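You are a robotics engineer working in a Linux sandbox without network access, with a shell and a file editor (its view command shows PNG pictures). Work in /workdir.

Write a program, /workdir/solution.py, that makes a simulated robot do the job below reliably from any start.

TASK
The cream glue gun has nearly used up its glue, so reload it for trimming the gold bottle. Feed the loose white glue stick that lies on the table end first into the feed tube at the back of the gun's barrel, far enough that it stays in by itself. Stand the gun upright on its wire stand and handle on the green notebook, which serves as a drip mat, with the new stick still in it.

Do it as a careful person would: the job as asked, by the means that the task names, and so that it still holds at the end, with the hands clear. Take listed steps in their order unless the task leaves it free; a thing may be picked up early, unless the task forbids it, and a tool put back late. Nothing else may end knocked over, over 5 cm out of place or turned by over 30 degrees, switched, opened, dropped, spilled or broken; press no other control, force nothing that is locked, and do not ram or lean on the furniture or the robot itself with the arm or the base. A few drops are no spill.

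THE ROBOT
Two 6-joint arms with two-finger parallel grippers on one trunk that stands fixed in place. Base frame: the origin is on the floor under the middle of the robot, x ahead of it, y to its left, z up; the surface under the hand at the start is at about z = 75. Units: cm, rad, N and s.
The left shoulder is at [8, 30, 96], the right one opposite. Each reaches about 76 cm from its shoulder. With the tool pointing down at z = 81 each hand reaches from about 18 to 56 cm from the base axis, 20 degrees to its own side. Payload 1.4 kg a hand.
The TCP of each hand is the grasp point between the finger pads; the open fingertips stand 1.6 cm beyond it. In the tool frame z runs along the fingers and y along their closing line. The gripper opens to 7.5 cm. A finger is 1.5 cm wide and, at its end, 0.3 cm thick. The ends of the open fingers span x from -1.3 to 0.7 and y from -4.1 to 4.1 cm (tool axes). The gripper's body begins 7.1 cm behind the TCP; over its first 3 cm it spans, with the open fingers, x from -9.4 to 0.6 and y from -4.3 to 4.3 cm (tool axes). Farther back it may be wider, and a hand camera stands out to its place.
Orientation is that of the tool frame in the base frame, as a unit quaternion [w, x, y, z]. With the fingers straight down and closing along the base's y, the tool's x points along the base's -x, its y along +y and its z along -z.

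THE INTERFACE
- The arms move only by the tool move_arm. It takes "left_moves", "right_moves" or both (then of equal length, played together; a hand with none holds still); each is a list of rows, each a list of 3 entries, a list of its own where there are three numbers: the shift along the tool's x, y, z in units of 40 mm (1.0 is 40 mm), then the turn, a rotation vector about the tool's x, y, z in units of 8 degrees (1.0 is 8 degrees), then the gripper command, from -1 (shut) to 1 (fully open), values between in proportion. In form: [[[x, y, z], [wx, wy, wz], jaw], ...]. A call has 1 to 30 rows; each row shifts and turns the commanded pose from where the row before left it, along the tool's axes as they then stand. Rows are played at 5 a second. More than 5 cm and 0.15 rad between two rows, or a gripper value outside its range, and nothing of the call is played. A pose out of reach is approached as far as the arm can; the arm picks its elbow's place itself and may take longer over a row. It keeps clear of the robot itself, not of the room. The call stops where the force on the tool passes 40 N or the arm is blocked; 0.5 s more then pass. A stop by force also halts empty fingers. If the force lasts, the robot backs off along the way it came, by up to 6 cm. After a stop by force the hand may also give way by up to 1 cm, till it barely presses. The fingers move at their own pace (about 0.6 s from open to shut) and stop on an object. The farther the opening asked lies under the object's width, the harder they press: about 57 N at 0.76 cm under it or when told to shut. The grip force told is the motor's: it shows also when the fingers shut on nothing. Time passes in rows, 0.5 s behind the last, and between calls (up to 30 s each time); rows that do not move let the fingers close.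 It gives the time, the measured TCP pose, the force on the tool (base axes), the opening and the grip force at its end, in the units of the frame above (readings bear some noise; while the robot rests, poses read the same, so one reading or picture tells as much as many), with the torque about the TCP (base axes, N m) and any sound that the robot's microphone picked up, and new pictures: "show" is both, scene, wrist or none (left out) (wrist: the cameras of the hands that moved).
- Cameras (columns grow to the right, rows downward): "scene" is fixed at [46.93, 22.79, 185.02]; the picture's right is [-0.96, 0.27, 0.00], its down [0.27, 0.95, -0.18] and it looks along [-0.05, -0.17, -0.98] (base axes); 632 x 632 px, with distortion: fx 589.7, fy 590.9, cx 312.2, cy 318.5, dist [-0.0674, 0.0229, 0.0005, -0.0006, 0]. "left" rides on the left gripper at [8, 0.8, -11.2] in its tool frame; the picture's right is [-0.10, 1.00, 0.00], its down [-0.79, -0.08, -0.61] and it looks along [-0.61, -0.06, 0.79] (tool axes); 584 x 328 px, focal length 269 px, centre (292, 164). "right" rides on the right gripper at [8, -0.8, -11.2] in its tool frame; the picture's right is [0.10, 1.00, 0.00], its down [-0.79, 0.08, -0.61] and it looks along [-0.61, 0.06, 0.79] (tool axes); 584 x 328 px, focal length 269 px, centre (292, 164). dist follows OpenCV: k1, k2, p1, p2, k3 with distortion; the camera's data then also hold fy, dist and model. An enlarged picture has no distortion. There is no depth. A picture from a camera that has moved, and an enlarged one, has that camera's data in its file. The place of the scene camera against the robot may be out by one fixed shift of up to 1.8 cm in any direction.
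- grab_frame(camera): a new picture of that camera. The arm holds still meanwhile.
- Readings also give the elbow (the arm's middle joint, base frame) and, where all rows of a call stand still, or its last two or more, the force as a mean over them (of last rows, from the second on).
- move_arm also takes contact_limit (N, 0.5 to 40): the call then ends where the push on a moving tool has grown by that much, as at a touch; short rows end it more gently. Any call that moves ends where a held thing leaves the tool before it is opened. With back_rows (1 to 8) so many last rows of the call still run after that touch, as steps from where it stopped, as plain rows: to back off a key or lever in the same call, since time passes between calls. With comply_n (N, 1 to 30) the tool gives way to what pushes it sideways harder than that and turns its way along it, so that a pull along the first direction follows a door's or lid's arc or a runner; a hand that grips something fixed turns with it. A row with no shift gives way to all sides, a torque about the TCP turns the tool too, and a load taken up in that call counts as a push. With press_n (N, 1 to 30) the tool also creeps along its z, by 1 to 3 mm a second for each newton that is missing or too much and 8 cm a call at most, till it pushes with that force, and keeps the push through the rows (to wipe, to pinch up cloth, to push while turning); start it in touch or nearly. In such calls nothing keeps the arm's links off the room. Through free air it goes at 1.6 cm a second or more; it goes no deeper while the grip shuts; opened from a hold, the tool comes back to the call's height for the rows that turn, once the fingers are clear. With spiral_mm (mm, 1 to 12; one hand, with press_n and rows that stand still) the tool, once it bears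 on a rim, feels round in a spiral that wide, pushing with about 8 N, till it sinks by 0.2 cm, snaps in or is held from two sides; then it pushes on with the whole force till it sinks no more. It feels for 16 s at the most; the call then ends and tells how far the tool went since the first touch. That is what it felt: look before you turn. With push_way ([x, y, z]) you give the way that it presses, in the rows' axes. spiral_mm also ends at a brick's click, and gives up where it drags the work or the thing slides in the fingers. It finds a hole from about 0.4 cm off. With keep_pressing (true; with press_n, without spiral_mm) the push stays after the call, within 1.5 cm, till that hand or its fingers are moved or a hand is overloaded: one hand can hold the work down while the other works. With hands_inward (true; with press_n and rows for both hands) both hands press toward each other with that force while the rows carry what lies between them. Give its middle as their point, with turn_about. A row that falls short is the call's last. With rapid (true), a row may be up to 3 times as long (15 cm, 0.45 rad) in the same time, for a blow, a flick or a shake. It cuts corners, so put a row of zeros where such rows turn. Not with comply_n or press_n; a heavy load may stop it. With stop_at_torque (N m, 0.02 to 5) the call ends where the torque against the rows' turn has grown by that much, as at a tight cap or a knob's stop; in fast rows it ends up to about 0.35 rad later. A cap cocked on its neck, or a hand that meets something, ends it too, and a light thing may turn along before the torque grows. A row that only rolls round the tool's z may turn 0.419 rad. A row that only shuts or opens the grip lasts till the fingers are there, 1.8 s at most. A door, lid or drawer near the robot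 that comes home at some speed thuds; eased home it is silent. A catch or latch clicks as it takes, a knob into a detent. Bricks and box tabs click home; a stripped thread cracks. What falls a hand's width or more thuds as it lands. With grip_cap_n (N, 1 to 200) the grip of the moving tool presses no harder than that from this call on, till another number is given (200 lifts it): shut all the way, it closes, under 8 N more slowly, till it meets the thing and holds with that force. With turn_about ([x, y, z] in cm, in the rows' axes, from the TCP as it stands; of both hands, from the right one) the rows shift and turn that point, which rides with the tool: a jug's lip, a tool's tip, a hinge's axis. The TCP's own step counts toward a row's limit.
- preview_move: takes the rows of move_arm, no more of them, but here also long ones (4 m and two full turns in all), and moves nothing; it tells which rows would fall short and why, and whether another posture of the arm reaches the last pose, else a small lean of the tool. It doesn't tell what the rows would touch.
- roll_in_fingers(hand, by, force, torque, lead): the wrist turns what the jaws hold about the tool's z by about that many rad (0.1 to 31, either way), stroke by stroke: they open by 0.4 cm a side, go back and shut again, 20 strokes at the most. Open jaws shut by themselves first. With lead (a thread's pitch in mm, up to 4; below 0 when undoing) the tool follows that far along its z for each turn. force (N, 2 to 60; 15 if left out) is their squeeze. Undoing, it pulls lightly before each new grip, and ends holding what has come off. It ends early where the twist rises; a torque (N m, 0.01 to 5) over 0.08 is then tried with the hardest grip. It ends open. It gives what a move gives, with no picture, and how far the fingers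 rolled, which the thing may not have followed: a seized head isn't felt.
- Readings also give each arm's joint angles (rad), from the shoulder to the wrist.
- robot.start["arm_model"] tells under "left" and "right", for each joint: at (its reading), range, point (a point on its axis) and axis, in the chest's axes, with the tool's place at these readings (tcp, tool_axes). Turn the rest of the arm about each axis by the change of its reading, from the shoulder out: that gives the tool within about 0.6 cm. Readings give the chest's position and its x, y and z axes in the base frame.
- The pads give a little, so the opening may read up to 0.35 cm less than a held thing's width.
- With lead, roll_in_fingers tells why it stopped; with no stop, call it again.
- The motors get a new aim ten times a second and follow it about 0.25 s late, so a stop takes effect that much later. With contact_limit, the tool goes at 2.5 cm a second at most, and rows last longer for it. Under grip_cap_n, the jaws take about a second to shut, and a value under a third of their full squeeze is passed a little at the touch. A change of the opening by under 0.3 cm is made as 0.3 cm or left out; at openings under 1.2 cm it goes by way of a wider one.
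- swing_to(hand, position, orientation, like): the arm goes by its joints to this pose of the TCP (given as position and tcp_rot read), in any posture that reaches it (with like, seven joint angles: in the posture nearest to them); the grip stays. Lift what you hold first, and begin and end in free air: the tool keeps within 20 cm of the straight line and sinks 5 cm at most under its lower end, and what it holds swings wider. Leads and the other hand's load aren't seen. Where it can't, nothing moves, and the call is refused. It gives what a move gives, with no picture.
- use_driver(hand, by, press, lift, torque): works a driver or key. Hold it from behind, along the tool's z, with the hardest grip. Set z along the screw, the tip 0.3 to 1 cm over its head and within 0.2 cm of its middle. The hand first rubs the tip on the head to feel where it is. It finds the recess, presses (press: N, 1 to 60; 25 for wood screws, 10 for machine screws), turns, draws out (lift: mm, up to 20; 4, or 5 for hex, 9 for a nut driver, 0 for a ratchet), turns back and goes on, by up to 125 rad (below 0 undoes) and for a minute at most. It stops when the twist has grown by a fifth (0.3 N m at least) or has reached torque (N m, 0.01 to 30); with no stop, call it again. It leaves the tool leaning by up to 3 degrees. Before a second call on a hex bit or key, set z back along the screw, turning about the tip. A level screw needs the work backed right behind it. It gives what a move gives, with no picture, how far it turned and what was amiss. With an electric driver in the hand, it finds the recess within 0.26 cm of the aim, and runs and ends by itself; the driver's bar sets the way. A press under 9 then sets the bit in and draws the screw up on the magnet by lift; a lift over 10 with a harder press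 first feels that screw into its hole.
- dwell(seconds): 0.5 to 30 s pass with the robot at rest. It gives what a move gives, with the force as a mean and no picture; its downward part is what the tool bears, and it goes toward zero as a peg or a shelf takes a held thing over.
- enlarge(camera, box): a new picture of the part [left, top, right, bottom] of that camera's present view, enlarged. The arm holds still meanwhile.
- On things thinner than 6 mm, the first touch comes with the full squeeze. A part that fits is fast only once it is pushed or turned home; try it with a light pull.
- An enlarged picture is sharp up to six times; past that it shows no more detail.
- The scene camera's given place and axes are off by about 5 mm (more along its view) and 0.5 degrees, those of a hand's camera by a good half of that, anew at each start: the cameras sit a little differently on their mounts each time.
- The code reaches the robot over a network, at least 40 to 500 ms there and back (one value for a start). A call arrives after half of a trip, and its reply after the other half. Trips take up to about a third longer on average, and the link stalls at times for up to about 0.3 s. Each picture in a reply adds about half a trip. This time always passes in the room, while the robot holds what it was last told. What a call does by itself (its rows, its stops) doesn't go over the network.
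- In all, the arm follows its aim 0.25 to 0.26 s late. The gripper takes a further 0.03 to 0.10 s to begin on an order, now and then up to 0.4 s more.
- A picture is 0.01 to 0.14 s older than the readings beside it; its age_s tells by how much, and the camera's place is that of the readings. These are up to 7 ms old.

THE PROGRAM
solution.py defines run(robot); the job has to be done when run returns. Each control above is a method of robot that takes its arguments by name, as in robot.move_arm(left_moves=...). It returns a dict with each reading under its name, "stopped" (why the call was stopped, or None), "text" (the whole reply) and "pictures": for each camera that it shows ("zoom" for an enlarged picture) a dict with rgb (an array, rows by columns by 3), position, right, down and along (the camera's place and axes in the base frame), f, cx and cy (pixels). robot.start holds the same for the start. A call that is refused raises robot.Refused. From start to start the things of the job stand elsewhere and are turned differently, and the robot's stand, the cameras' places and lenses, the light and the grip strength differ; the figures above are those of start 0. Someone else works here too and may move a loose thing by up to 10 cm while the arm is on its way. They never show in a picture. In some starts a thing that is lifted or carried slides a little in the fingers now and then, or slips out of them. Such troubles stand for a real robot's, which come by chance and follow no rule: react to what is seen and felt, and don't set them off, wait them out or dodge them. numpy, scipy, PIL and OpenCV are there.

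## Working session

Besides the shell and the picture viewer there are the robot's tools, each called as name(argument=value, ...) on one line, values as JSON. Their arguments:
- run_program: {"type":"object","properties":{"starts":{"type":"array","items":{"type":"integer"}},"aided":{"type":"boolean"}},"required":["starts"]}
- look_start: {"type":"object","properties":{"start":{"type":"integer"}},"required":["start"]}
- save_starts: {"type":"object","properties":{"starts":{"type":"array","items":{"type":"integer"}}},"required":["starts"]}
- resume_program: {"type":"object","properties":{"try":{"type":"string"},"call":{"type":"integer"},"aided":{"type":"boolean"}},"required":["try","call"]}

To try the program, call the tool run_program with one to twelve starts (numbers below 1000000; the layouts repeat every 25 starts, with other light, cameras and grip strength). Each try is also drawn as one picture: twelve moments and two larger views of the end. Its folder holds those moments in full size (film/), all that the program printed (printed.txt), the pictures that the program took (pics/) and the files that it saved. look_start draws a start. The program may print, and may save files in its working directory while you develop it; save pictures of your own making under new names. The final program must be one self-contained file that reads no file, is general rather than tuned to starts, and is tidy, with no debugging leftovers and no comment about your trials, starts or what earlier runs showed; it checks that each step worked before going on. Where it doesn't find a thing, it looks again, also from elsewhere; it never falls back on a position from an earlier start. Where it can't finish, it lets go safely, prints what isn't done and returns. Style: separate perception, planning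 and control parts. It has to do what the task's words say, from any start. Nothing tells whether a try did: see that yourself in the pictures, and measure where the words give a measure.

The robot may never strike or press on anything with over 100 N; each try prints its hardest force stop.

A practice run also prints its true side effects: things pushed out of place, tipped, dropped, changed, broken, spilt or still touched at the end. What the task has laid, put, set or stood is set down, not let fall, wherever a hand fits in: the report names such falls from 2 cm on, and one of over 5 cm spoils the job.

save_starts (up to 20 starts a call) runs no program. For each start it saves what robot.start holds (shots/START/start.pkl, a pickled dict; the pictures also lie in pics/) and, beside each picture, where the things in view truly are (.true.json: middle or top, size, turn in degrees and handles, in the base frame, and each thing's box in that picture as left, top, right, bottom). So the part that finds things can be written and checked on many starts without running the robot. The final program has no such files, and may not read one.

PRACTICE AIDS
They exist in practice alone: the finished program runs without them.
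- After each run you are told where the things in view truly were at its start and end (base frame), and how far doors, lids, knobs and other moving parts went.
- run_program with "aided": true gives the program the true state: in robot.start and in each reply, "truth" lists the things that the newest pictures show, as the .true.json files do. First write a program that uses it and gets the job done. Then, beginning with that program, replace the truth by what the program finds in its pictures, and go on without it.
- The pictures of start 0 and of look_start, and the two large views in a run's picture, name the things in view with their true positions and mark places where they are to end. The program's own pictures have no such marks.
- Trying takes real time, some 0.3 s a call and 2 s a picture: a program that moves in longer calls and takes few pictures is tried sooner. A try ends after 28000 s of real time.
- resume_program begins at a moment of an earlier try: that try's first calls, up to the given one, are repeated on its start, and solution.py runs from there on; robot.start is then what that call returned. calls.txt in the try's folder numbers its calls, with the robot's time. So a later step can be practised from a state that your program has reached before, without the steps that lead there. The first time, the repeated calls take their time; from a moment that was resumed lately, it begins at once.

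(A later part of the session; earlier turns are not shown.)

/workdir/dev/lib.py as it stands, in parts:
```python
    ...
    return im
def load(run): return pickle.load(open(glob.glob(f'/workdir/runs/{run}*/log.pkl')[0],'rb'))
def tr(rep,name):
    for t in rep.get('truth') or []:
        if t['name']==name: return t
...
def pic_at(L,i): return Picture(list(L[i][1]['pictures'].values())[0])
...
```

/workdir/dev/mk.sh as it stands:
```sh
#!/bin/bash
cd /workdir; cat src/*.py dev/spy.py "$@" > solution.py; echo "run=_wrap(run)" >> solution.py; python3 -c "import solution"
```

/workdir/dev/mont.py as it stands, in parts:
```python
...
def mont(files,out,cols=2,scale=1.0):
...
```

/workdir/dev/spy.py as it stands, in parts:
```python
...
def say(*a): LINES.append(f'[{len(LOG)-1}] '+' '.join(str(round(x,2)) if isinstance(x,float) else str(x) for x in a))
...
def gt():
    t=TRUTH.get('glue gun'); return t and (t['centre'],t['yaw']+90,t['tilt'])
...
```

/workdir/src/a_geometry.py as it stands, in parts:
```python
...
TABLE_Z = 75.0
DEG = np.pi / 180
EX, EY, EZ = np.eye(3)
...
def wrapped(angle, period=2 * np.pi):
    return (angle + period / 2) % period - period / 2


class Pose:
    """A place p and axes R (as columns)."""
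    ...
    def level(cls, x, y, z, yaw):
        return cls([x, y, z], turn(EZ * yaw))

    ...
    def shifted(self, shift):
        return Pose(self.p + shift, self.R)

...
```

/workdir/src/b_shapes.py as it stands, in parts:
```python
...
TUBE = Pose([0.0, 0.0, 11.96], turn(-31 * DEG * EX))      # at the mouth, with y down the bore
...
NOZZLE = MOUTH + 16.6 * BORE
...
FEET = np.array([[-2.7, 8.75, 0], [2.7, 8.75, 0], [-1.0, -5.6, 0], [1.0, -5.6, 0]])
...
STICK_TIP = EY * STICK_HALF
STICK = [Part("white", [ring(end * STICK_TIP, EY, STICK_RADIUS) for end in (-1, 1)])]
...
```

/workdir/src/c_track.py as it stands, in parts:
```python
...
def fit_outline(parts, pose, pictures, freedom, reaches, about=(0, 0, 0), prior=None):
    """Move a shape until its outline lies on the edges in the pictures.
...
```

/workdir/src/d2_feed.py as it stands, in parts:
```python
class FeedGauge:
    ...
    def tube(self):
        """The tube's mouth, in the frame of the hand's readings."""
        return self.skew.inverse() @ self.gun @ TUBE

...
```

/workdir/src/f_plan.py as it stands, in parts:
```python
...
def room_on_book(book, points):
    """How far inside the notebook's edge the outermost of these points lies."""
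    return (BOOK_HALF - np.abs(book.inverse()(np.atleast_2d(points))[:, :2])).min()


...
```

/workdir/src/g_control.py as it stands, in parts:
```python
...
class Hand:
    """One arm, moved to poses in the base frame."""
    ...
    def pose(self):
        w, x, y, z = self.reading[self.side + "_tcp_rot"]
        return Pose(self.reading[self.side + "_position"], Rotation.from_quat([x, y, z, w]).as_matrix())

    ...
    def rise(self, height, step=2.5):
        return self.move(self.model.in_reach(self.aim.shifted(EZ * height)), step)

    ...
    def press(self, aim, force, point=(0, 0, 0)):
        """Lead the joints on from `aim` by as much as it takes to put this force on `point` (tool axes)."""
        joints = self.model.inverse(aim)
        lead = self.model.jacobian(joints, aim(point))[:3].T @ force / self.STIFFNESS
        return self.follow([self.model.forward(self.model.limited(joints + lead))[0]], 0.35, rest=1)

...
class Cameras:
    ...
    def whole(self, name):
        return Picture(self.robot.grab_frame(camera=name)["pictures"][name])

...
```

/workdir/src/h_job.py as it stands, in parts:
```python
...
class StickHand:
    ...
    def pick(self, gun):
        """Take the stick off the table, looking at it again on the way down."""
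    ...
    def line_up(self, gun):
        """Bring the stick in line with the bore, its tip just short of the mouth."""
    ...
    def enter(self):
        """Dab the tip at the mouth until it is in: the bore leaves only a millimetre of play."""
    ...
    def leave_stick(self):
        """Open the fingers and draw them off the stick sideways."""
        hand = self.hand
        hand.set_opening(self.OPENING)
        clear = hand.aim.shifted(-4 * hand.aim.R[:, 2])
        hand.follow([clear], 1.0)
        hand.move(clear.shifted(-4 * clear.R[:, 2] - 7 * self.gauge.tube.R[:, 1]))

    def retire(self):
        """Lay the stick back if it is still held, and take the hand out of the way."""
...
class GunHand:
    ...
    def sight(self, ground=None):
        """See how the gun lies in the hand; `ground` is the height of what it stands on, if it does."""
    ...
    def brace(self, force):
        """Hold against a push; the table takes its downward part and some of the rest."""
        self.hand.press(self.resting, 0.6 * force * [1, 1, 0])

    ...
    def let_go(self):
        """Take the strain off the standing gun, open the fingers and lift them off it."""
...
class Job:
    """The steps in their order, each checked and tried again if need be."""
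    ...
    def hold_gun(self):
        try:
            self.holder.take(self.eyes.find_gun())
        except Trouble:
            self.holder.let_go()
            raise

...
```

```bash
cd /workdir && cat > dev/e12.py <<'E'

def tdepth():
    s=TRUTH.get('glue stick'); tb=TRUTH.get('glue gun feed tube')
    if s['centre'][2]<0: return 9.99
    return float(9-np.linalg.norm(np.array(s['centre'])-np.array(tb['top'])))
def run(robot):
    job=Job(robot); job.hold_gun(); holder,feeder=job.holder,job.feeder; hand=feeder.hand
    for _ in range(3):
        try: feeder.pick(holder.gun); break
        except Trouble: feeder.retire()
    feeder.line_up(holder.sight(TABLE_Z)); resting=feeder.enter()
    point, way = feeder.gauge.held(STICK_TIP), feeder.gauge.tube.R[:, 1]
    start=hand.pose(point)
    def travel(): return (hand.pose(point)-start)@way
    def apply(f):
        holder.brace(-f*way); hand.press(resting.shifted(way*travel()),f*way,point)
        say('f',float(f),'travel',travel(),'true',tdepth(),gt())
    def relax():
        for _ in range(2): hand.press(hand.pose,0*way,point)
        holder.brace(0*way); say('relaxed',travel(),tdepth())
    def push_to(d):
        f=4.0
        for _ in range(30):
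            before=tdepth(); apply(f)
            if tdepth()>=d or f>24: break
            if tdepth()-before<(0.4 if d-tdepth()>0.8 else 0.08): f+=1.5
        relax()
    def pull():
        d0=tdepth(); say('PULL from',d0)
        for f in np.arange(2,27,2.):
            apply(-f)
            if d0-tdepth()>0.35: break
        relax()
    for d in (2.0,3.6,3.95,4.4):
        push_to(d); pull()
    push_to(4.4)
    feeder.leave_stick(); feeder.retire(); say('left',tdepth()); robot.dwell(seconds=5); say('dwell',tdepth())
    holder.let_go(); job.eyes.cameras.whole('scene'); say('free',tdepth())
E
dev/mk.sh dev/e12.py
```

```text
(no output)
```

run_program(starts=[5], aided=true)

```text
start 5: the program ran to its end; ended at 438 s after 283 calls; force stops 0; side effects: none; picture: runs/013_start5/film.png
truly, at the start (base frame, cm): glue stick middle [45.0, -27.0, 75.5], turned 0.0 degrees; glue gun feed tube top [52.0, -6.2, 84.9], turned 0.0 degrees; glue gun middle [52.0, -7.3, 81.4], turned -90.0 degrees; notebook middle [42.1, 24.2, 75.6], turned 100.0 degrees; heat switch middle [50.3, -9.5, 82.0], slid to 0.0 (shut 0.0, open 0.6); wooden gift tag middle [59.5, -39.0, 75.1], turned -78.0 degrees; glue gun trigger middle [52.0, -8.4, 79.4], slid to -0.0 (shut 0.0, open 1.4); red satin ribbon middle [65.0, -26.6, 75.2], its own corners [[53.4, -25.2, 75.0], [53.7, -28.9, 75.0], [76.4, -27.5, 75.7], [76.4, -24.2, 75.1]], 100% lying open; gold rhinestone strip middle [66.4, -20.9, 75.1], its own corners [[55.1, -21.8, 75.1], [55.3, -23.2, 75.1], [77.9, -20.7, 75.1], [77.7, -19.2, 75.1]], 100% lying open; box lid middle [62.5, -51.0, 80.2], turned -84.0 degrees; gift box middle [62.5, -51.0, 77.6], turned -84.0 degrees; wire stand middle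 [52.0, -0.8, 76.0], turned to -0.0 degrees (shut 0.0, open 62.0); gold rosette middle [72.5, -31.0, 75.4], turned -80.0 degrees; silver rhinestone strip middle [65.2, 8.0, 75.1], its own corners [[54.6, 11.7, 75.1], [54.2, 10.2, 75.1], [76.1, 5.1, 75.1], [76.5, 6.6, 75.1]], 100% lying open; silver rosette middle [75.0, -35.5, 75.4], turned -60.0 degrees; paint dish middle [72.0, 52.0, 76.7], turned -90.0 degrees
truly, at the end (base frame, cm): glue stick middle [52.6, -11.2, 87.6], turned 103.0 degrees; glue gun feed tube top [52.9, -6.9, 84.9], turned -3.0 degrees; glue gun middle [52.9, -8.0, 81.4], turned -93.0 degrees; notebook middle [42.1, 24.2, 75.6], turned 100.0 degrees; box lid middle [62.5, -51.0, 80.2], turned -84.0 degrees; wooden gift tag middle [59.5, -39.0, 75.1], turned -78.0 degrees; gift box middle [62.5, -51.0, 77.6], turned -84.0 degrees; glue stick cup middle [61.5, -63.5, 78.0], turned -90.0 degrees
truly, parts that move: heat switch slides from 0 (shut) to 6 (open) mm: 0 at the start, 0 to 0 on the way, 0 at the end; glue gun trigger slides from 0 (shut) to 14 (open) mm: -0 at the start, -0 to -0 on the way, -0 at the end; wire stand turns from 0 (shut) to 62 (open) degrees: -0 at the start, -0 to 11.6 on the way, 7.9 at the end
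```

```bash
cd /workdir; grep -v "rod\|gauge" runs/013_start5/log.txt | sed -n '14,$p' | cut -c1-100
```

```text
[40] down -0.08 0.2 0.68
[43] held_gun 0.88 [51.28 -7.53 81.44] -2.23 0.87 [0.86 0.14] ([52.2, -7.4, 81.4], -2.0, 1)
[49] tip [-4.8  -2.15  1.92] [ 4.08 -0.31  3.37] [0.89 0.   0.46]
[53] tip [-0.28 -1.11 -0.3 ] 0.73
[56] tip [-0.08 -0.79 -0.05] 0.16
[57] dab [-0.01 -0.   -0.04]
[60] entered? [0.01 0.22 0.02]
[62] f 4.0 travel 0.06 true 0.24 ([52.2, -7.3, 81.4], -2.0, 1)
[64] f 5.5 travel 0.2 true 0.38 ([52.2, -7.3, 81.4], -2.0, 1)
[66] f 7.0 travel 0.37 true 0.47 ([52.2, -7.3, 81.4], -2.0, 1)
[68] f 8.5 travel 0.58 true 0.69 ([52.2, -7.3, 81.4], -2.0, 1)
[70] f 10.0 travel 0.8 true 0.83 ([52.2, -7.3, 81.4], -2.0, 1)
[72] f 11.5 travel 1.25 true 1.32 ([52.2, -7.3, 81.4], -2.0, 1)
[74] f 11.5 travel 1.66 true 1.69 ([52.2, -7.3, 81.4], -2.0, 1)
[76] f 11.5 travel 1.91 true 2.0 ([52.2, -7.3, 81.4], -2.0, 1)
[78] f 11.5 travel 2.18 true 2.22 ([52.2, -7.3, 81.4], -2.0, 1)
[81] relaxed 1.71 2.27
[81] PULL from 2.27
[83] f -2.0 travel 1.49 true 2.22 ([52.2, -7.5, 81.4], -2.0, 1)
[85] f -4.0 travel 1.37 true 2.22 ([52.2, -7.5, 81.4], -2.0, 1)
[87] f -6.0 travel 1.31 true 2.22 ([52.2, -7.5, 81.4], -2.0, 1)
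[89] f -8.0 travel 1.2 true 2.22 ([52.2, -7.6, 81.4], -2.0, 1)
[91] f -10.0 travel 0.79 true 2.13 ([52.5, -7.8, 81.6], -2.0, 2)
[93] f -12.0 travel -0.02 true 1.35 ([52.8, -7.8, 81.7], -2.0, 3)
[96] relaxed 0.68 1.32
[98] f 4.0 travel 1.01 true 1.32 ([52.3, -7.4, 81.4], -3.0, 1)
[100] f 5.5 travel 1.11 true 1.32 ([52.3, -7.4, 81.4], -3.0, 1)
[102] f 7.0 travel 1.18 true 1.32 ([52.3, -7.4, 81.4], -2.0, 1)
[104] f 8.5 travel 1.24 true 1.32 ([52.3, -7.4, 81.4], -2.0, 1)
[106] f 10.0 travel 1.39 true 1.41 ([52.3, -7.4, 81.4], -2.0, 1)
[108] f 11.5 travel 1.74 true 1.77 ([52.3, -7.4, 81.4], -2.0, 1)
[110] f 13.0 travel 2.3 true 2.35 ([52.3, -7.4, 81.4], -3.0, 1)
[112] f 13.0 travel 2.84 true 2.8 ([52.3, -7.4, 81.4], -3.0, 1)
[114] f 13.0 travel 3.26 true 3.24 ([52.2, -7.4, 81.4], -3.0, 1)
[116] f 13.0 travel 3.74 true 3.74 ([52.2, -7.4, 81.4], -3.0, 1)
[119] relaxed 3.08 3.83
[119] PULL from 3.83
[121] f -2.0 travel 2.78 true 3.83 ([52.3, -7.8, 81.4], -3.0, 1)
[123] f -4.0 travel 2.68 true 3.83 ([52.3, -7.8, 81.4], -3.0, 1)
[125] f -6.0 travel 2.63 true 3.83 ([52.3, -7.8, 81.4], -3.0, 1)
[127] f -8.0 travel 2.54 true 3.78 ([52.3, -7.8, 81.5], -3.0, 1)
[129] f -10.0 travel 2.24 true 3.61 ([52.4, -7.9, 81.5], -3.0, 2)
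[131] f -12.0 travel 1.56 true 3.11 ([52.6, -7.9, 81.6], -3.0, 2)
[134] relaxed 2.25 3.03
[136] f 4.0 travel 2.58 true 3.03 ([52.1, -7.6, 81.4], -3.0, 1)
[138] f 5.5 travel 2.63 true 3.03 ([52.1, -7.6, 81.4], -3.0, 1)
[140] f 7.0 travel 2.72 true 3.03 ([52.1, -7.6, 81.4], -3.0, 1)
[142] f 8.5 travel 2.8 true 3.03 ([52.1, -7.6, 81.4], -3.0, 1)
[144] f 10.0 travel 2.97 true 3.25 ([52.1, -7.6, 81.4], -3.0, 1)
[146] f 10.0 travel 3.14 true 3.38 ([52.1, -7.6, 81.4], -3.0, 1)
[148] f 10.0 travel 3.3 true 3.55 ([52.1, -7.6, 81.4], -3.0, 1)
[150] f 10.0 travel 3.48 true 3.69 ([52.1, -7.5, 81.4], -3.0, 1)
[152] f 10.0 travel 3.61 true 3.83 ([52.1, -7.5, 81.4], -3.0, 1)
[154] f 10.0 travel 3.76 true 4.0 ([52.1, -7.5, 81.4], -3.0, 1)
[157] relaxed 3.38 3.91
[157] PULL from 3.91
[159] f -2.0 travel 3.15 true 3.99 ([52.1, -7.5, 81.4], -3.0, 1)
[161] f -4.0 travel 3.07 true 3.91 ([52.1, -7.5, 81.4], -3.0, 1)
[163] f -6.0 travel 2.99 true 3.91 ([52.2, -7.6, 81.4], -3.0, 1)
[165] f -8.0 travel 2.8 true 3.91 ([52.2, -7.7, 81.4], -3.0, 1)
[167] f -10.0 travel 2.33 true 3.69 ([52.4, -7.9, 81.5], -3.0, 2)
[169] f -12.0 travel 1.83 true 3.42 ([52.6, -7.9, 81.6], -3.0, 3)
[172] relaxed 2.44 3.33
[174] f 4.0 travel 2.78 true 3.25 ([52.2, -7.6, 81.4], -3.0, 1)
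[176] f 5.5 travel 2.85 true 3.33 ([52.2, -7.6, 81.4], -3.0, 1)
[178] f 7.0 travel 2.9 true 3.33 ([52.2, -7.6, 81.4], -3.0, 1)
[180] f 8.5 travel 2.94 true 3.25 ([52.2, -7.6, 81.4], -3.0, 1)
[182] f 10.0 travel 3.12 true 3.38 ([52.2, -7.6, 81.4], -3.0, 1)
[184] f 11.5 travel 3.44 true 3.68 ([52.2, -7.6, 81.4], -3.0, 1)
[186] f 11.5 travel 3.7 true 3.91 ([52.2, -7.6, 81.4], -3.0, 1)
[188] f 11.5 travel 3.76 true 3.91 ([52.2, -7.6, 81.4], -3.0, 1)
[190] f 13.0 travel 3.89 true 3.91 ([52.2, -7.5, 81.4], -3.0, 1)
[192] f 14.5 travel 3.99 true 3.99 ([52.2, -7.4, 81.4], -3.0, 1)
[194] f 16.0 travel 4.15 true 4.05 ([52.3, -7.3, 81.4], -3.0, 0)
[196] f 17.5 travel 4.19 true 3.97 ([52.3, -7.3, 81.4], -3.0, 0)
[198] f 19.0 travel 4.3 true 3.97 ([52.3, -7.3, 81.4], -3.0, 0)
[200] f 20.5 travel 4.37 true 3.96 ([52.3, -7.2, 81.4], -3.0, 0)
[202] f 22.0 travel 4.46 true 4.05 ([52.4, -7.1, 81.4], -2.0, 0)
[204] f 22.0 travel 4.5 true 3.97 ([52.4, -7.1, 81.4], -2.0, 0)
[206] f 23.5 travel 4.59 true 3.96 ([52.4, -7.1, 81.4], -2.0, 0)
[208] f 25.0 travel 4.69 true 3.97 ([52.4, -7.0, 81.4], -2.0, 0)
[212] relaxed 2.85 3.91
[212] PULL from 3.91
[214] f -2.0 travel 2.64 true 3.91 ([52.5, -8.1, 81.5], -3.0, 2)
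[216] f -4.0 travel 2.58 true 3.91 ([52.5, -8.0, 81.5], -3.0, 2)
[218] f -6.0 travel 2.5 true 3.91 ([52.4, -8.1, 81.5], -3.0, 2)
[220] f -8.0 travel 2.44 true 3.91 ([52.3, -8.0, 81.5], -4.0, 2)
[222] f -10.0 travel 2.11 true 3.69 ([52.4, -8.0, 81.5], -4.0, 2)
[224] f -12.0 travel 1.47 true 3.16 ([52.6, -8.1, 81.6], -3.0, 3)
[227] relaxed 2.18 3.02
[229] f 4.0 travel 2.51 true 3.11 ([52.2, -7.7, 81.4], -4.0, 1)
[231] f 5.5 travel 2.61 true 3.02 ([52.2, -7.7, 81.4], -4.0, 1)
[233] f 7.0 travel 2.65 true 3.02 ([52.2, -7.7, 81.4], -4.0, 1)
[235] f 8.5 travel 2.72 true 3.11 ([52.2, -7.7, 81.4], -4.0, 1)
[237] f 10.0 travel 2.86 true 3.19 ([52.2, -7.7, 81.4], -3.0, 1)
[239] f 11.5 travel 3.13 true 3.41 ([52.2, -7.7, 81.4], -4.0, 1)
[241] f 13.0 travel 3.48 true 3.68 ([52.2, -7.7, 81.4], -4.0, 1)
[243] f 13.0 travel 3.72 true 3.91 ([52.2, -7.6, 81.4], -4.0, 1)
[245] f 13.0 travel 3.86 true 3.99 ([52.2, -7.5, 81.4], -3.0, 1)
[247] f 13.0 travel 3.91 true 3.91 ([52.3, -7.5, 81.4], -3.0, 1)
[249] f 14.5 travel 4.0 true 3.91 ([52.3, -7.4, 81.4], -3.0, 1)
[251] f 16.0 travel 4.08 true 3.91 ([52.3, -7.4, 81.4], -3.0, 1)
[253] f 17.5 travel 4.22 true 3.91 ([52.4, -7.3, 81.4], -3.0, 1)
[255] f 19.0 travel 4.34 true 3.91 ([52.4, -7.2, 81.4], -3.0, 1)
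[257] f 20.5 travel 4.43 true 4.05 ([52.4, -7.1, 81.4], -3.0, 0)
[259] f 20.5 travel 4.44 true 4.05 ([52.4, -7.1, 81.4], -3.0, 0)
[261] f 22.0 travel 4.49 true 3.96 ([52.4, -7.1, 81.4], -3.0, 0)
[263] f 23.5 travel 4.59 true 3.96 ([52.4, -7.1, 81.4], -3.0, 0)
[265] f 25.0 travel 4.71 true 3.97 ([52.5, -7.0, 81.4], -3.0, 0)
[269] relaxed 2.84 3.99
[275] left 3.91
[276] dwell 3.91
[283] free 3.91
```

```bash
cd /workdir
cd dev && cat > t32.py <<'E'
from lib import *
L=load('009_start8')
idx=[i for i,(n,r) in enumerate(L) if r.get('pictures')]
print([(i,L[i][0]) for i in idx if i>64])
ims=[]
for i in (70,71,73,74):
    if L[i][1].get('pictures'): ims.append(pic_at(L,i).rgb)
L2=load('012_start2')
ims+= [pic_at(L2,89).rgb,pic_at(L2,94).rgb]
mont(ims,2)
E
python3 t32.py; cat mont.py
```

```text
[(67, 'push10'), (70, 'push12'), (73, 'push15'), (79, 's_in')]
import sys
from PIL import Image, ImageDraw
def mont(files,out,cols=2,scale=1.0):
    ims=[Image.open(f).convert('RGB') if isinstance(f,str) else Image.fromarray(f) for f in files]
    ims=[i.resize((int(i.width*scale),int(i.height*scale)),Image.LANCZOS) for i in ims]
    w=max(i.width for i in ims)
    rows=[ims[i:i+cols] for i in range(0,len(ims),cols)]
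    hs=[max(i.height for i in r) for r in rows]
    W=Image.new('RGB',(w*cols,sum(hs))); y=0;k=0
    for r,h in zip(rows,hs):
        for j,i in enumerate(r):
            W.paste(i,(j*w,y))
            if isinstance(files[k],str): ImageDraw.Draw(W).text((j*w+3,y+3),files[k].split('/')[-1],fill=(0,0,255))
            k+=1
        y+=h
    W.save(out)
if __name__=='__main__': mont(sys.argv[3:],'/workdir/pics/m.png',int(sys.argv[1]),float(sys.argv[2]))Traceback (most recent call last):
    format = EXTENSION[ext]
             ~~~~~~~~~^^^^^
KeyError: ''

The above exception was the direct cause of the following exception:

Traceback (most recent call last):
  File "/workdir/dev/t32.py", line 10, in <module>
    mont(ims,2)
    ~~~~^^^^^^^
  File "/workdir/dev/mont.py", line 16, in mont
    W.save(out)
    ~~~~~~^^^^^
ValueError: unknown file extension: 
```

View /workdir/pics/m.png

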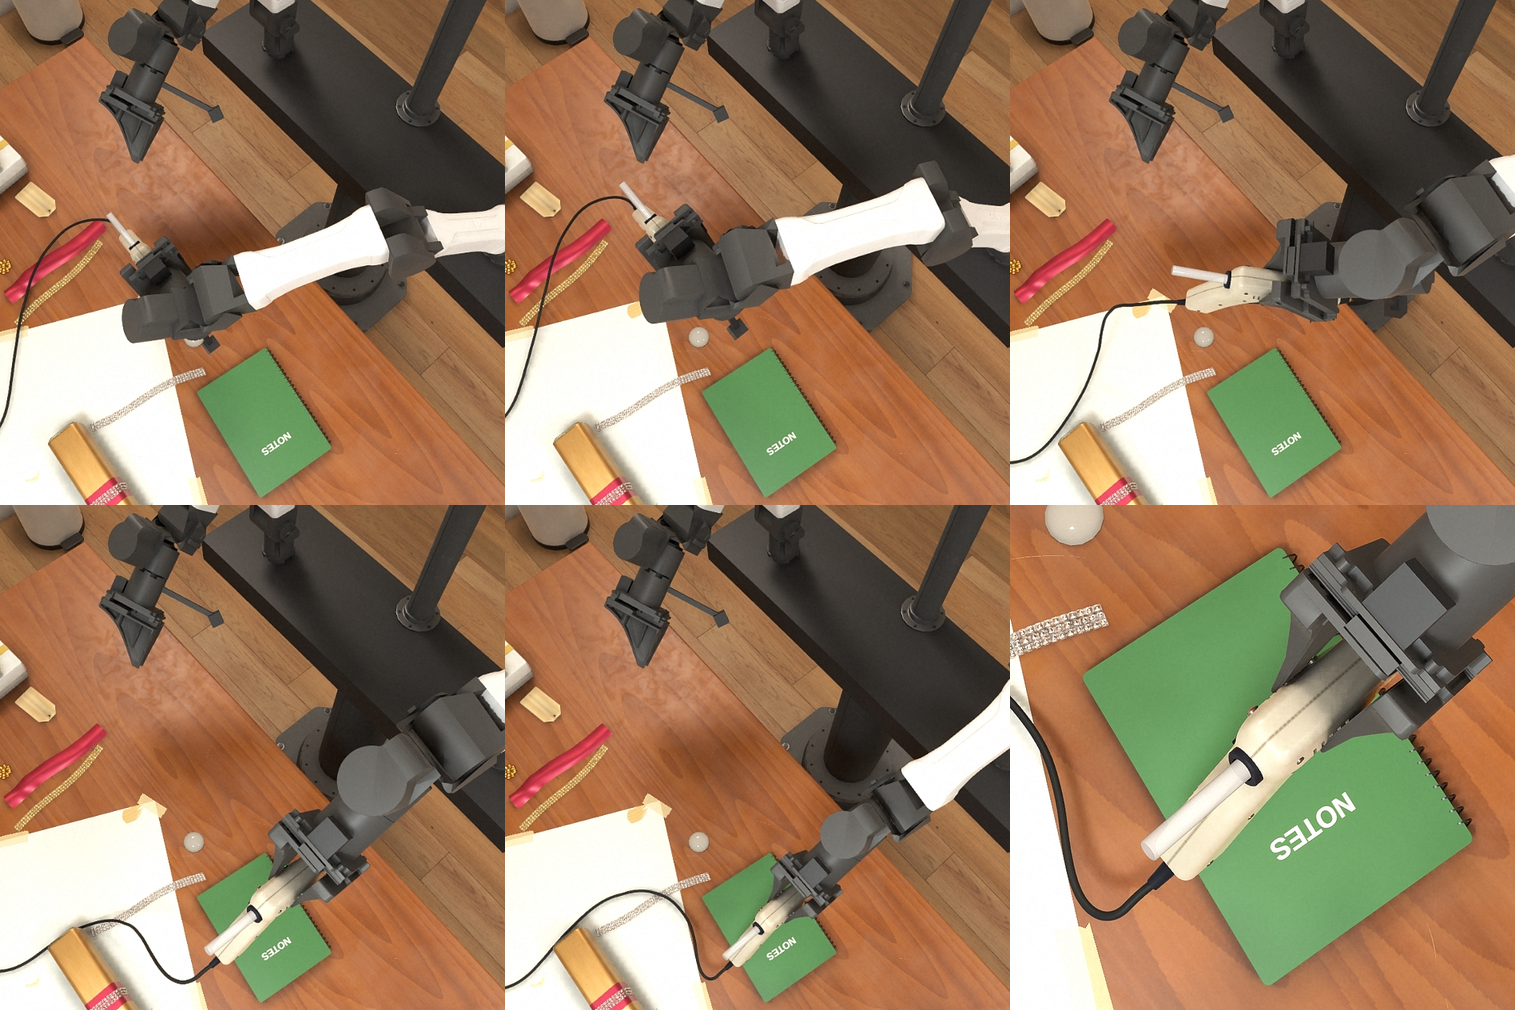

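```bash
cd /workdir/dev && cat >> lib.py <<'E'
def show(ims,cols=3,scale=1.0): mont(ims,'/workdir/pics/m.png',cols,scale)
E
cat > t32.py <<'E'
from lib import *
L=load('009_start8')
ims=[pic_at(L,i).rgb for i in (70,73)]
L2=load('012_start2')
ims+= [pic_at(L2,i).rgb for i in (61,62,89,94)]
show(ims,3,0.8)
E
python3 t32.py
```

```text
(no output)
```

View /workdir/pics/m.png

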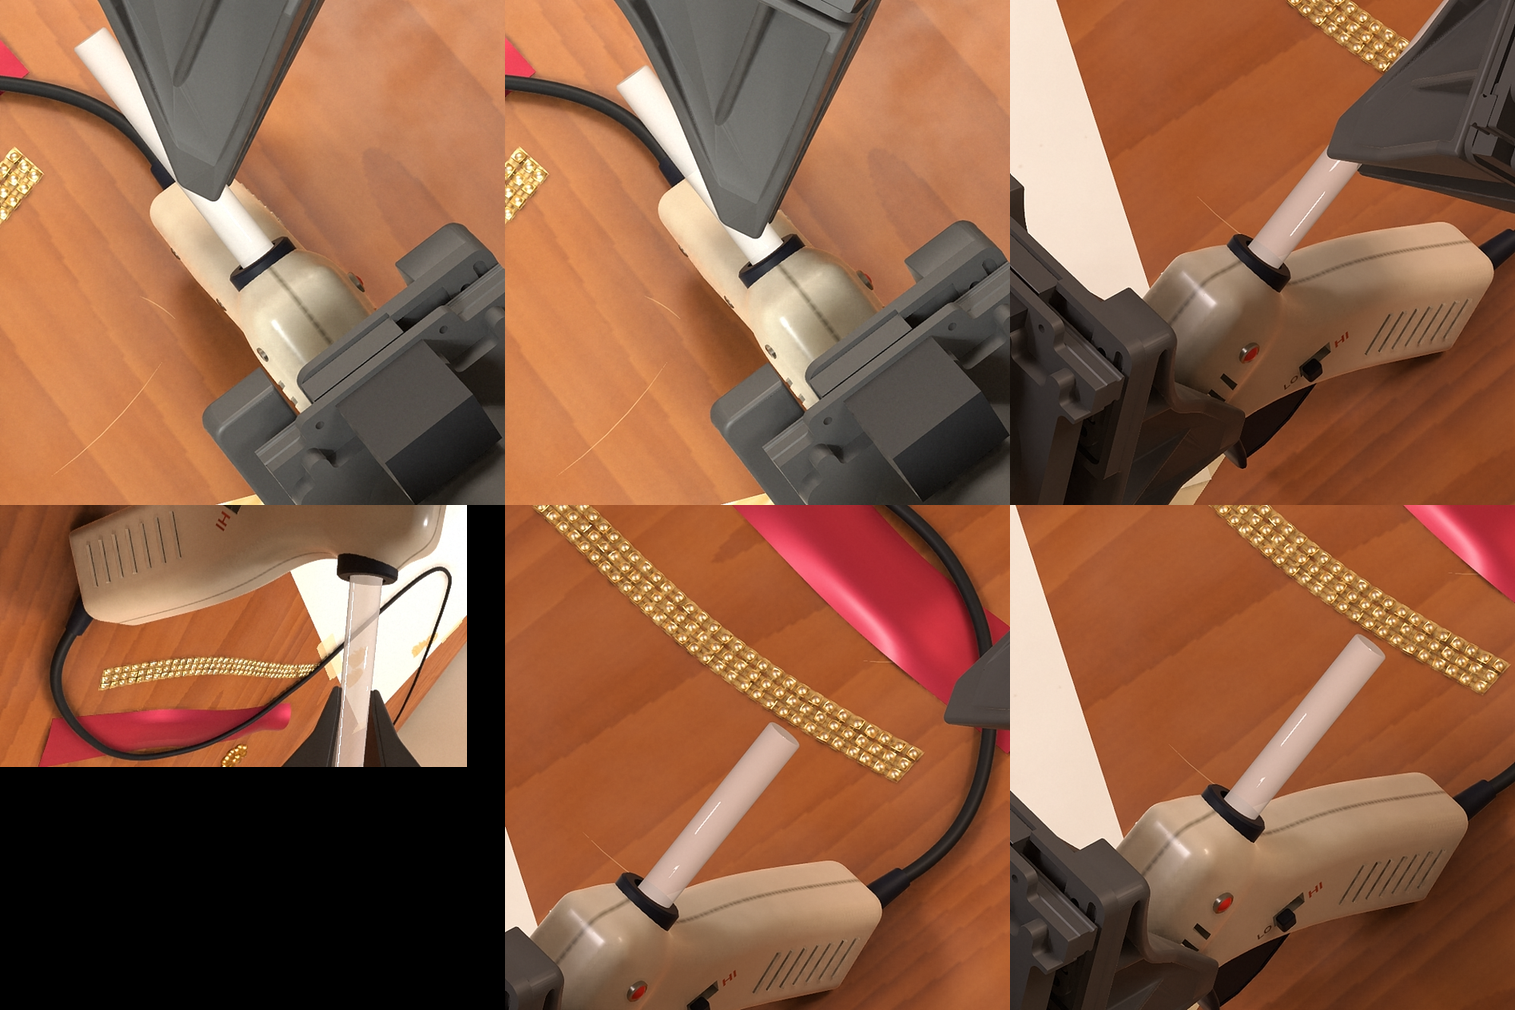

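```bash
cd /workdir && cat > dev/e13.py <<'E'

def run(robot):
    hand=Hand(robot,'left'); robot.grab_frame(camera='left'); robot.grab_frame(camera='scene')
    for i in range(14):
        hand.rise(0.8); say('lift',hand.pose.p,hand.gap,hand.reading['left_grip_force'],gt(),TRUTH['glue gun']['foot_top_z'])
        if hand.gap<0.5: break
    robot.grab_frame(camera='left')
E
dev/mk.sh dev/e13.py; cd dev; cat > t33.py <<'E'
from lib import *
for run in ['011_start0','011_start6','012_start1','012_start2','012_start3','012_start4','012_start5','012_start7']:
    L=load(run); g=[(r['left_finger_gap'],r['left_grip_force'],r['left_position'][2]) for n,r in L if 'left_finger_gap' in r and 1<r['left_finger_gap']<3.9]
    print(run,g[0],g[len(g)//2],g[-1])
E
python3 t33.py
```

```text
011_start0 (3.32, 57.3, 82.32) (3.32, 56.8, 82.32) (3.32, 56.9, 82.72)
011_start6 (3.53, 57.1, 83.57) (3.53, 56.1, 83.44) (3.5, 54.7, 84.26)
012_start1 (3.46, 56.1, 84.42) (3.46, 56.1, 84.42) (3.46, 55.4, 84.41)
012_start2 (3.54, 56.4, 84.62) (3.54, 56.4, 84.67) (3.54, 56.4, 84.58)
012_start3 (3.49, 57.8, 83.38) (3.49, 57.1, 83.44) (3.49, 57.0, 83.39)
012_start4 (3.58, 55.9, 85.11) (3.56, 55.6, 85.08) (3.53, 56.3, 86.05)
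012_start5 (3.44, 54.6, 84.03) (3.44, 54.6, 84.14) (3.44, 54.5, 85.01)
012_start7 (3.51, 50.6, 84.12) (3.51, 50.7, 84.21) (3.46, 47.6, 85.26)
```

resume_program(try="012_start1", call=95, aided=true)

```text
start 1: the program ran to its end; ended at 154 s after 17 calls; force stops 0; side effects: glue gun is still touched; picture: runs/014_start1/film.png
truly, at the start (base frame, cm): glue stick middle [45.0, -27.0, 75.5], turned 0.0 degrees; glue gun feed tube top [52.0, -6.2, 84.9], turned 0.0 degrees; glue gun middle [52.0, -7.3, 81.4], turned -90.0 degrees; notebook middle [55.2, 37.8, 75.6], turned -155.0 degrees; heat switch middle [50.3, -9.5, 82.0], slid to 0.0 (shut 0.0, open 0.6); wooden gift tag middle [59.5, -39.0, 75.1], turned -78.0 degrees; glue gun trigger middle [52.0, -8.4, 79.4], slid to -0.0 (shut 0.0, open 1.4); red satin ribbon middle [65.0, -26.6, 75.2], its own corners [[53.4, -25.2, 75.0], [53.7, -28.9, 75.0], [76.4, -27.5, 75.7], [76.4, -24.2, 75.1]], 100% lying open; gold rhinestone strip middle [66.4, -20.9, 75.1], its own corners [[55.1, -21.8, 75.1], [55.3, -23.2, 75.1], [77.9, -20.7, 75.1], [77.7, -19.2, 75.1]], 100% lying open; box lid middle [62.5, -51.0, 80.2], turned -84.0 degrees; gift box middle [62.5, -51.0, 77.6], turned -84.0 degrees; wire stand middle [52.0, -0.8, 76.0], turned to -0.0 degrees (shut 0.0, open 62.0); gold rosette middle [72.5, -31.0, 75.4], turned -80.0 degrees; silver rhinestone strip middle [65.2, 8.0, 75.1], its own corners [[54.6, 11.7, 75.1], [54.2, 10.2, 75.1], [76.1, 5.1, 75.1], [76.5, 6.6, 75.1]], 100% lying open; silver rosette middle [75.0, -35.5, 75.4], turned -60.0 degrees; paint dish middle [72.0, 52.0, 76.7], turned -90.0 degrees
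truly, at the end (base frame, cm): glue stick middle [51.8, -10.0, 93.3], turned 52.0 degrees; glue gun feed tube top [51.4, -5.7, 91.1], turned 3.0 degrees; glue gun middle [51.2, -6.6, 87.5], turned -87.0 degrees; notebook middle [55.2, 37.8, 75.6], turned -155.0 degrees; glue gun trigger middle [51.1, -7.6, 85.5], slid to -0.0 (shut 0.0, open 1.4); wire stand middle [50.5, 0.2, 82.7], turned to 0.1 degrees (shut 0.0, open 62.0); silver rhinestone strip middle [65.2, 8.0, 75.1], its own corners [[54.6, 11.7, 75.1], [54.2, 10.2, 75.1], [76.1, 5.1, 75.1], [76.5, 6.6, 75.1]], 100% lying open; gold rhinestone strip middle [66.1, -20.8, 75.1], its own corners [[54.9, -21.8, 75.1], [55.1, -23.3, 75.1], [77.5, -20.4, 75.1], [77.3, -18.9, 75.1]], 100% lying open; red satin ribbon middle [64.2, -25.7, 75.4], its own corners [[52.4, -24.0, 75.0], [52.6, -27.5, 75.1], [75.7, -26.9, 75.4], [75.7, -23.6, 75.1]], 100% lying open; gold rosette middle [72.5, -31.0, 75.4], turned -80.0 degrees; gold bottle middle [79.8, 17.8, 78.2], turned -90.0 degrees; wooden gift tag middle [59.5, -39.0, 75.1], turned -78.0 degrees; box lid middle [62.5, -51.0, 80.2], turned -84.0 degrees; silver rosette middle [75.0, -35.5, 75.4], turned -60.0 degrees; gift box middle [62.5, -51.0, 77.6], turned -84.0 degrees; glue stick cup middle [61.5, -63.5, 78.0], turned -90.0 degrees
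truly, parts that move: heat switch slides from 0 (shut) to 6 (open) mm: 0 at the start, 0 to 0 on the way, 0 at the end; glue gun trigger slides from 0 (shut) to 14 (open) mm: -0 at the start, -0 to -0 on the way, -0 at the end; wire stand turns from 0 (shut) to 62 (open) degrees: -0 at the start, -0 to 0.7 on the way, 0.1 at the end
```

```bash
cd /workdir; cat runs/014*/log.txt | cut -c1-150
```

```text
[3] lift [51.56 -6.04 84.46] 3.46 56.6 ([51.9, -7.3, 81.4], 1.0, 0) [75.0, 87.9]
[4] lift [51.49 -6.06 84.59] 3.46 55.8 ([51.8, -7.3, 81.5], 1.0, 1) [75.0, 87.9]
[5] lift [51.39 -5.95 84.73] 3.46 56.1 ([51.6, -7.2, 81.5], 1.0, 2) [74.9, 88.2]
[6] lift [51.09 -5.77 84.88] 3.46 55.7 ([51.2, -6.9, 81.7], 1.0, 3) [74.8, 88.5]
[7] lift [50.88 -5.55 85.04] 3.46 55.8 ([51.0, -6.7, 81.8], 2.0, 4) [74.8, 88.8]
[8] lift [50.72 -5.36 85.49] 3.46 56.4 ([50.8, -6.5, 82.2], 2.0, 5) [75.0, 89.4]
[9] lift [50.89 -5.35 86.34] 3.56 1.0 ([51.0, -6.4, 83.0], 2.0, 5) [75.7, 90.3]
[10] lift [50.92 -5.37 87.05] 3.53 56.4 ([50.9, -6.4, 82.8], 3.0, 6) [75.5, 90.2]
[11] lift [50.94 -5.35 87.74] 3.53 56.0 ([50.9, -6.4, 83.5], 3.0, 6) [76.1, 90.9]
[12] lift [50.98 -5.4  88.62] 3.53 56.1 ([51.0, -6.4, 84.3], 3.0, 6) [77.0, 91.7]
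[13] lift [51.02 -5.41 89.3 ] 3.53 56.0 ([51.0, -6.4, 85.1], 3.0, 6) [77.7, 92.4]
[14] lift [51.12 -5.46 90.18] 3.53 56.1 ([51.1, -6.5, 85.9], 3.0, 6) [78.6, 93.3]
[15] lift [51.15 -5.47 90.95] 3.53 55.5 ([51.1, -6.5, 86.7], 3.0, 6) [79.3, 94.1]
[16] lift [51.24 -5.5  91.75] 3.53 55.9 ([51.2, -6.6, 87.5], 3.0, 6) [80.1, 94.9]
```

```bash
cd /workdir/dev && cat > ev.py <<'E'
from lib import *
import os
def ev(d):
    L=pickle.load(open(d+'/log.pkl','rb'))
    first={};last={}
    for n,r in L:
        for t in r.get('truth') or []:
            first.setdefault(t['name'],t); last[t['name']]=t
    log=open(d+'/log.txt').read().split('\n'); pr=open(d+'/printed.txt').read().strip().replace('\n',' | ')
    T=[r['time_s'] for n,r in L if 'time_s' in r][-1]
    out=f"{os.path.basename(d)} {len(L)}c {T:.0f}s"
    if 'glue gun' in last:
        g,b,s,tb=(last[k] for k in('glue gun','notebook','glue stick','glue gun feed tube'))
        ds=[9-np.linalg.norm(np.array(tr(r,'glue stick')['centre'])-np.array(tr(r,'glue gun feed tube')['top'])) for n,r in L[-25:] if tr(r,'glue stick') and tr(r,'glue gun feed tube')]
        gun=Pose.level(*g['centre'][:2],g['centre'][2]-6.4,(g['yaw']+90)*DEG)@Pose([0,-2.33,0])
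        book=Pose.level(*b['centre'],(b['yaw']+(90 if b['size'][0]>b['size'][1] else 0))*DEG)
        out+=f" depth {np.mean(ds) if ds[-1]>-100 else 99:.2f} tilt {g['tilt']} z {g['centre'][2]} feet {room_on_book(book,gun(FEET)):.1f} noz {room_on_book(book,gun(NOZZLE)):.1f} yaw {g['yaw']+90:.0f} stand {last['wire stand']['now']}"
        mv=[]
        for k in first:
            if 'centre' in first[k] and not any(w in k for w in('glue gun','wire stand','heat switch','loaded')) and k!='glue stick':
                dd=np.linalg.norm(np.array(first[k]['centre'])-last[k]['centre'])
                ck=[c for c in first[k] if 'corner' in c]
                if ck:
                    ang=lambda t:np.arctan2(*(np.array(t[ck[0]])[[2,3]].mean(0)-np.array(t[ck[0]])[[0,1]].mean(0))[1::-1])/DEG
                    da=wrapped(ang(last[k])-ang(first[k]),360)
                else: da=wrapped(last[k].get('yaw',0)-first[k].get('yaw',0),360)
                if dd>0.7 or abs(da)>4: mv.append(f"{k.split()[0][:6]}.{k.split()[-1][:6]} {dd:.1f}/{da:.0f}")
        out+=' moved: '+', '.join(mv)
    print(out+('\n     '+pr if pr else ''))
for a in sys.argv[1:]:
    for d in sorted(glob.glob(f'/workdir/runs/{a}*'),key=lambda d:int(d.split('start')[1])): ev(d)
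E
python3 ev.py 011 012
cat > t34.py <<'E'
from lib import *
import re
def new_depth(picture,gun):
    tube = gun @ TUBE
    stick = tube @ Pose(2 * EY - STICK_TIP)
    stick = fit_outline(STICK, stick, [picture], [0.2, 0, 0, 0, 0, 0.05], (0.6, 0.4, 0.2), STICK_TIP).pose
    return stick
ims=[]
for run in ['011_start0','011_start6','012_start1','012_start2','012_start3','012_start4','012_start5','012_start7']:
    L=load(run); log=open(f'/workdir/runs/{run}/log.txt').read()
    for m in re.finditer(r'\[(\d+)\] stick_depth (.*)',log):
        i=int(m[1]); print(run,i,m[2]); ims.append(pic_at(L,i).rgb)
show(ims,4,.6)
E
python3 t34.py
```

```text
011_start0 269c 345s depth 4.08 tilt 0 z 82.7 feet 2.1 noz 0.9 yaw 136 stand -0.0 moved: red.ribbon 1.1/-2
     the stick does not enter the feed tube
011_start6 108c 119s depth 4.06 tilt 0 z 82.7 feet 1.7 noz 0.7 yaw 61 stand -0.0 moved: red.ribbon 1.6/-1
012_start1 108c 149s depth 99.00 tilt 0 z 81.4 feet -34.5 noz -17.1 yaw -7 stand -0.0 moved: red.ribbon 1.3/-1, gold.strip 0.8/2
     the fingers came down beside the glue stick's middle | the glue gun is not in the fingers | the glue gun is not in the fingers | the glue gun is not in the fingers | the glue gun is not in the fingers
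012_start2 111c 138s depth 3.78 tilt 3 z 81.5 feet -34.5 noz -16.0 yaw 0 stand 0.2 moved: 
     the glue stick is not where it was | the stick is not far enough in the tube | the glue stick is not where it was | the glue stick is not where it was
012_start3 100c 146s depth 3.94 tilt 0 z 81.4 feet -23.8 noz -6.3 yaw -1 stand -0.0 moved: 
     the glue gun is not in the fingers | the glue gun is not in the fingers | the glue gun is not in the fingers | the glue gun is not in the fingers
012_start4 108c 133s depth 4.03 tilt 0 z 82.7 feet 1.9 noz 1.1 yaw 106 stand -0.0 moved: red.ribbon 1.6/-1
012_start5 115c 142s depth 4.15 tilt 0 z 82.7 feet 2.0 noz 1.0 yaw 128 stand 0.5 moved: red.ribbon 1.6/-3, gold.strip 1.2/3
012_start7 115c 143s depth 99.00 tilt 0 z 82.7 feet 1.3 noz 1.1 yaw 104 stand -0.0 moved: red.ribbon 1.7/-1, gold.strip 0.8/2, silver.strip 0.8/-0
011_start0 235 0.55 3.98
011_start0 268 0.2 3.94
011_start6 79 0.68 4.02
012_start1 92 0.62 4.09
012_start2 89 0.69 2.4
012_start3 84 0.71 3.96
012_start4 76 0.55 3.91
012_start4 107 0.63 3.94
012_start5 82 0.61 4.12
012_start5 114 0.5 4.13
012_start7 83 0.62 4.1
012_start7 114 0.47 4.14
```

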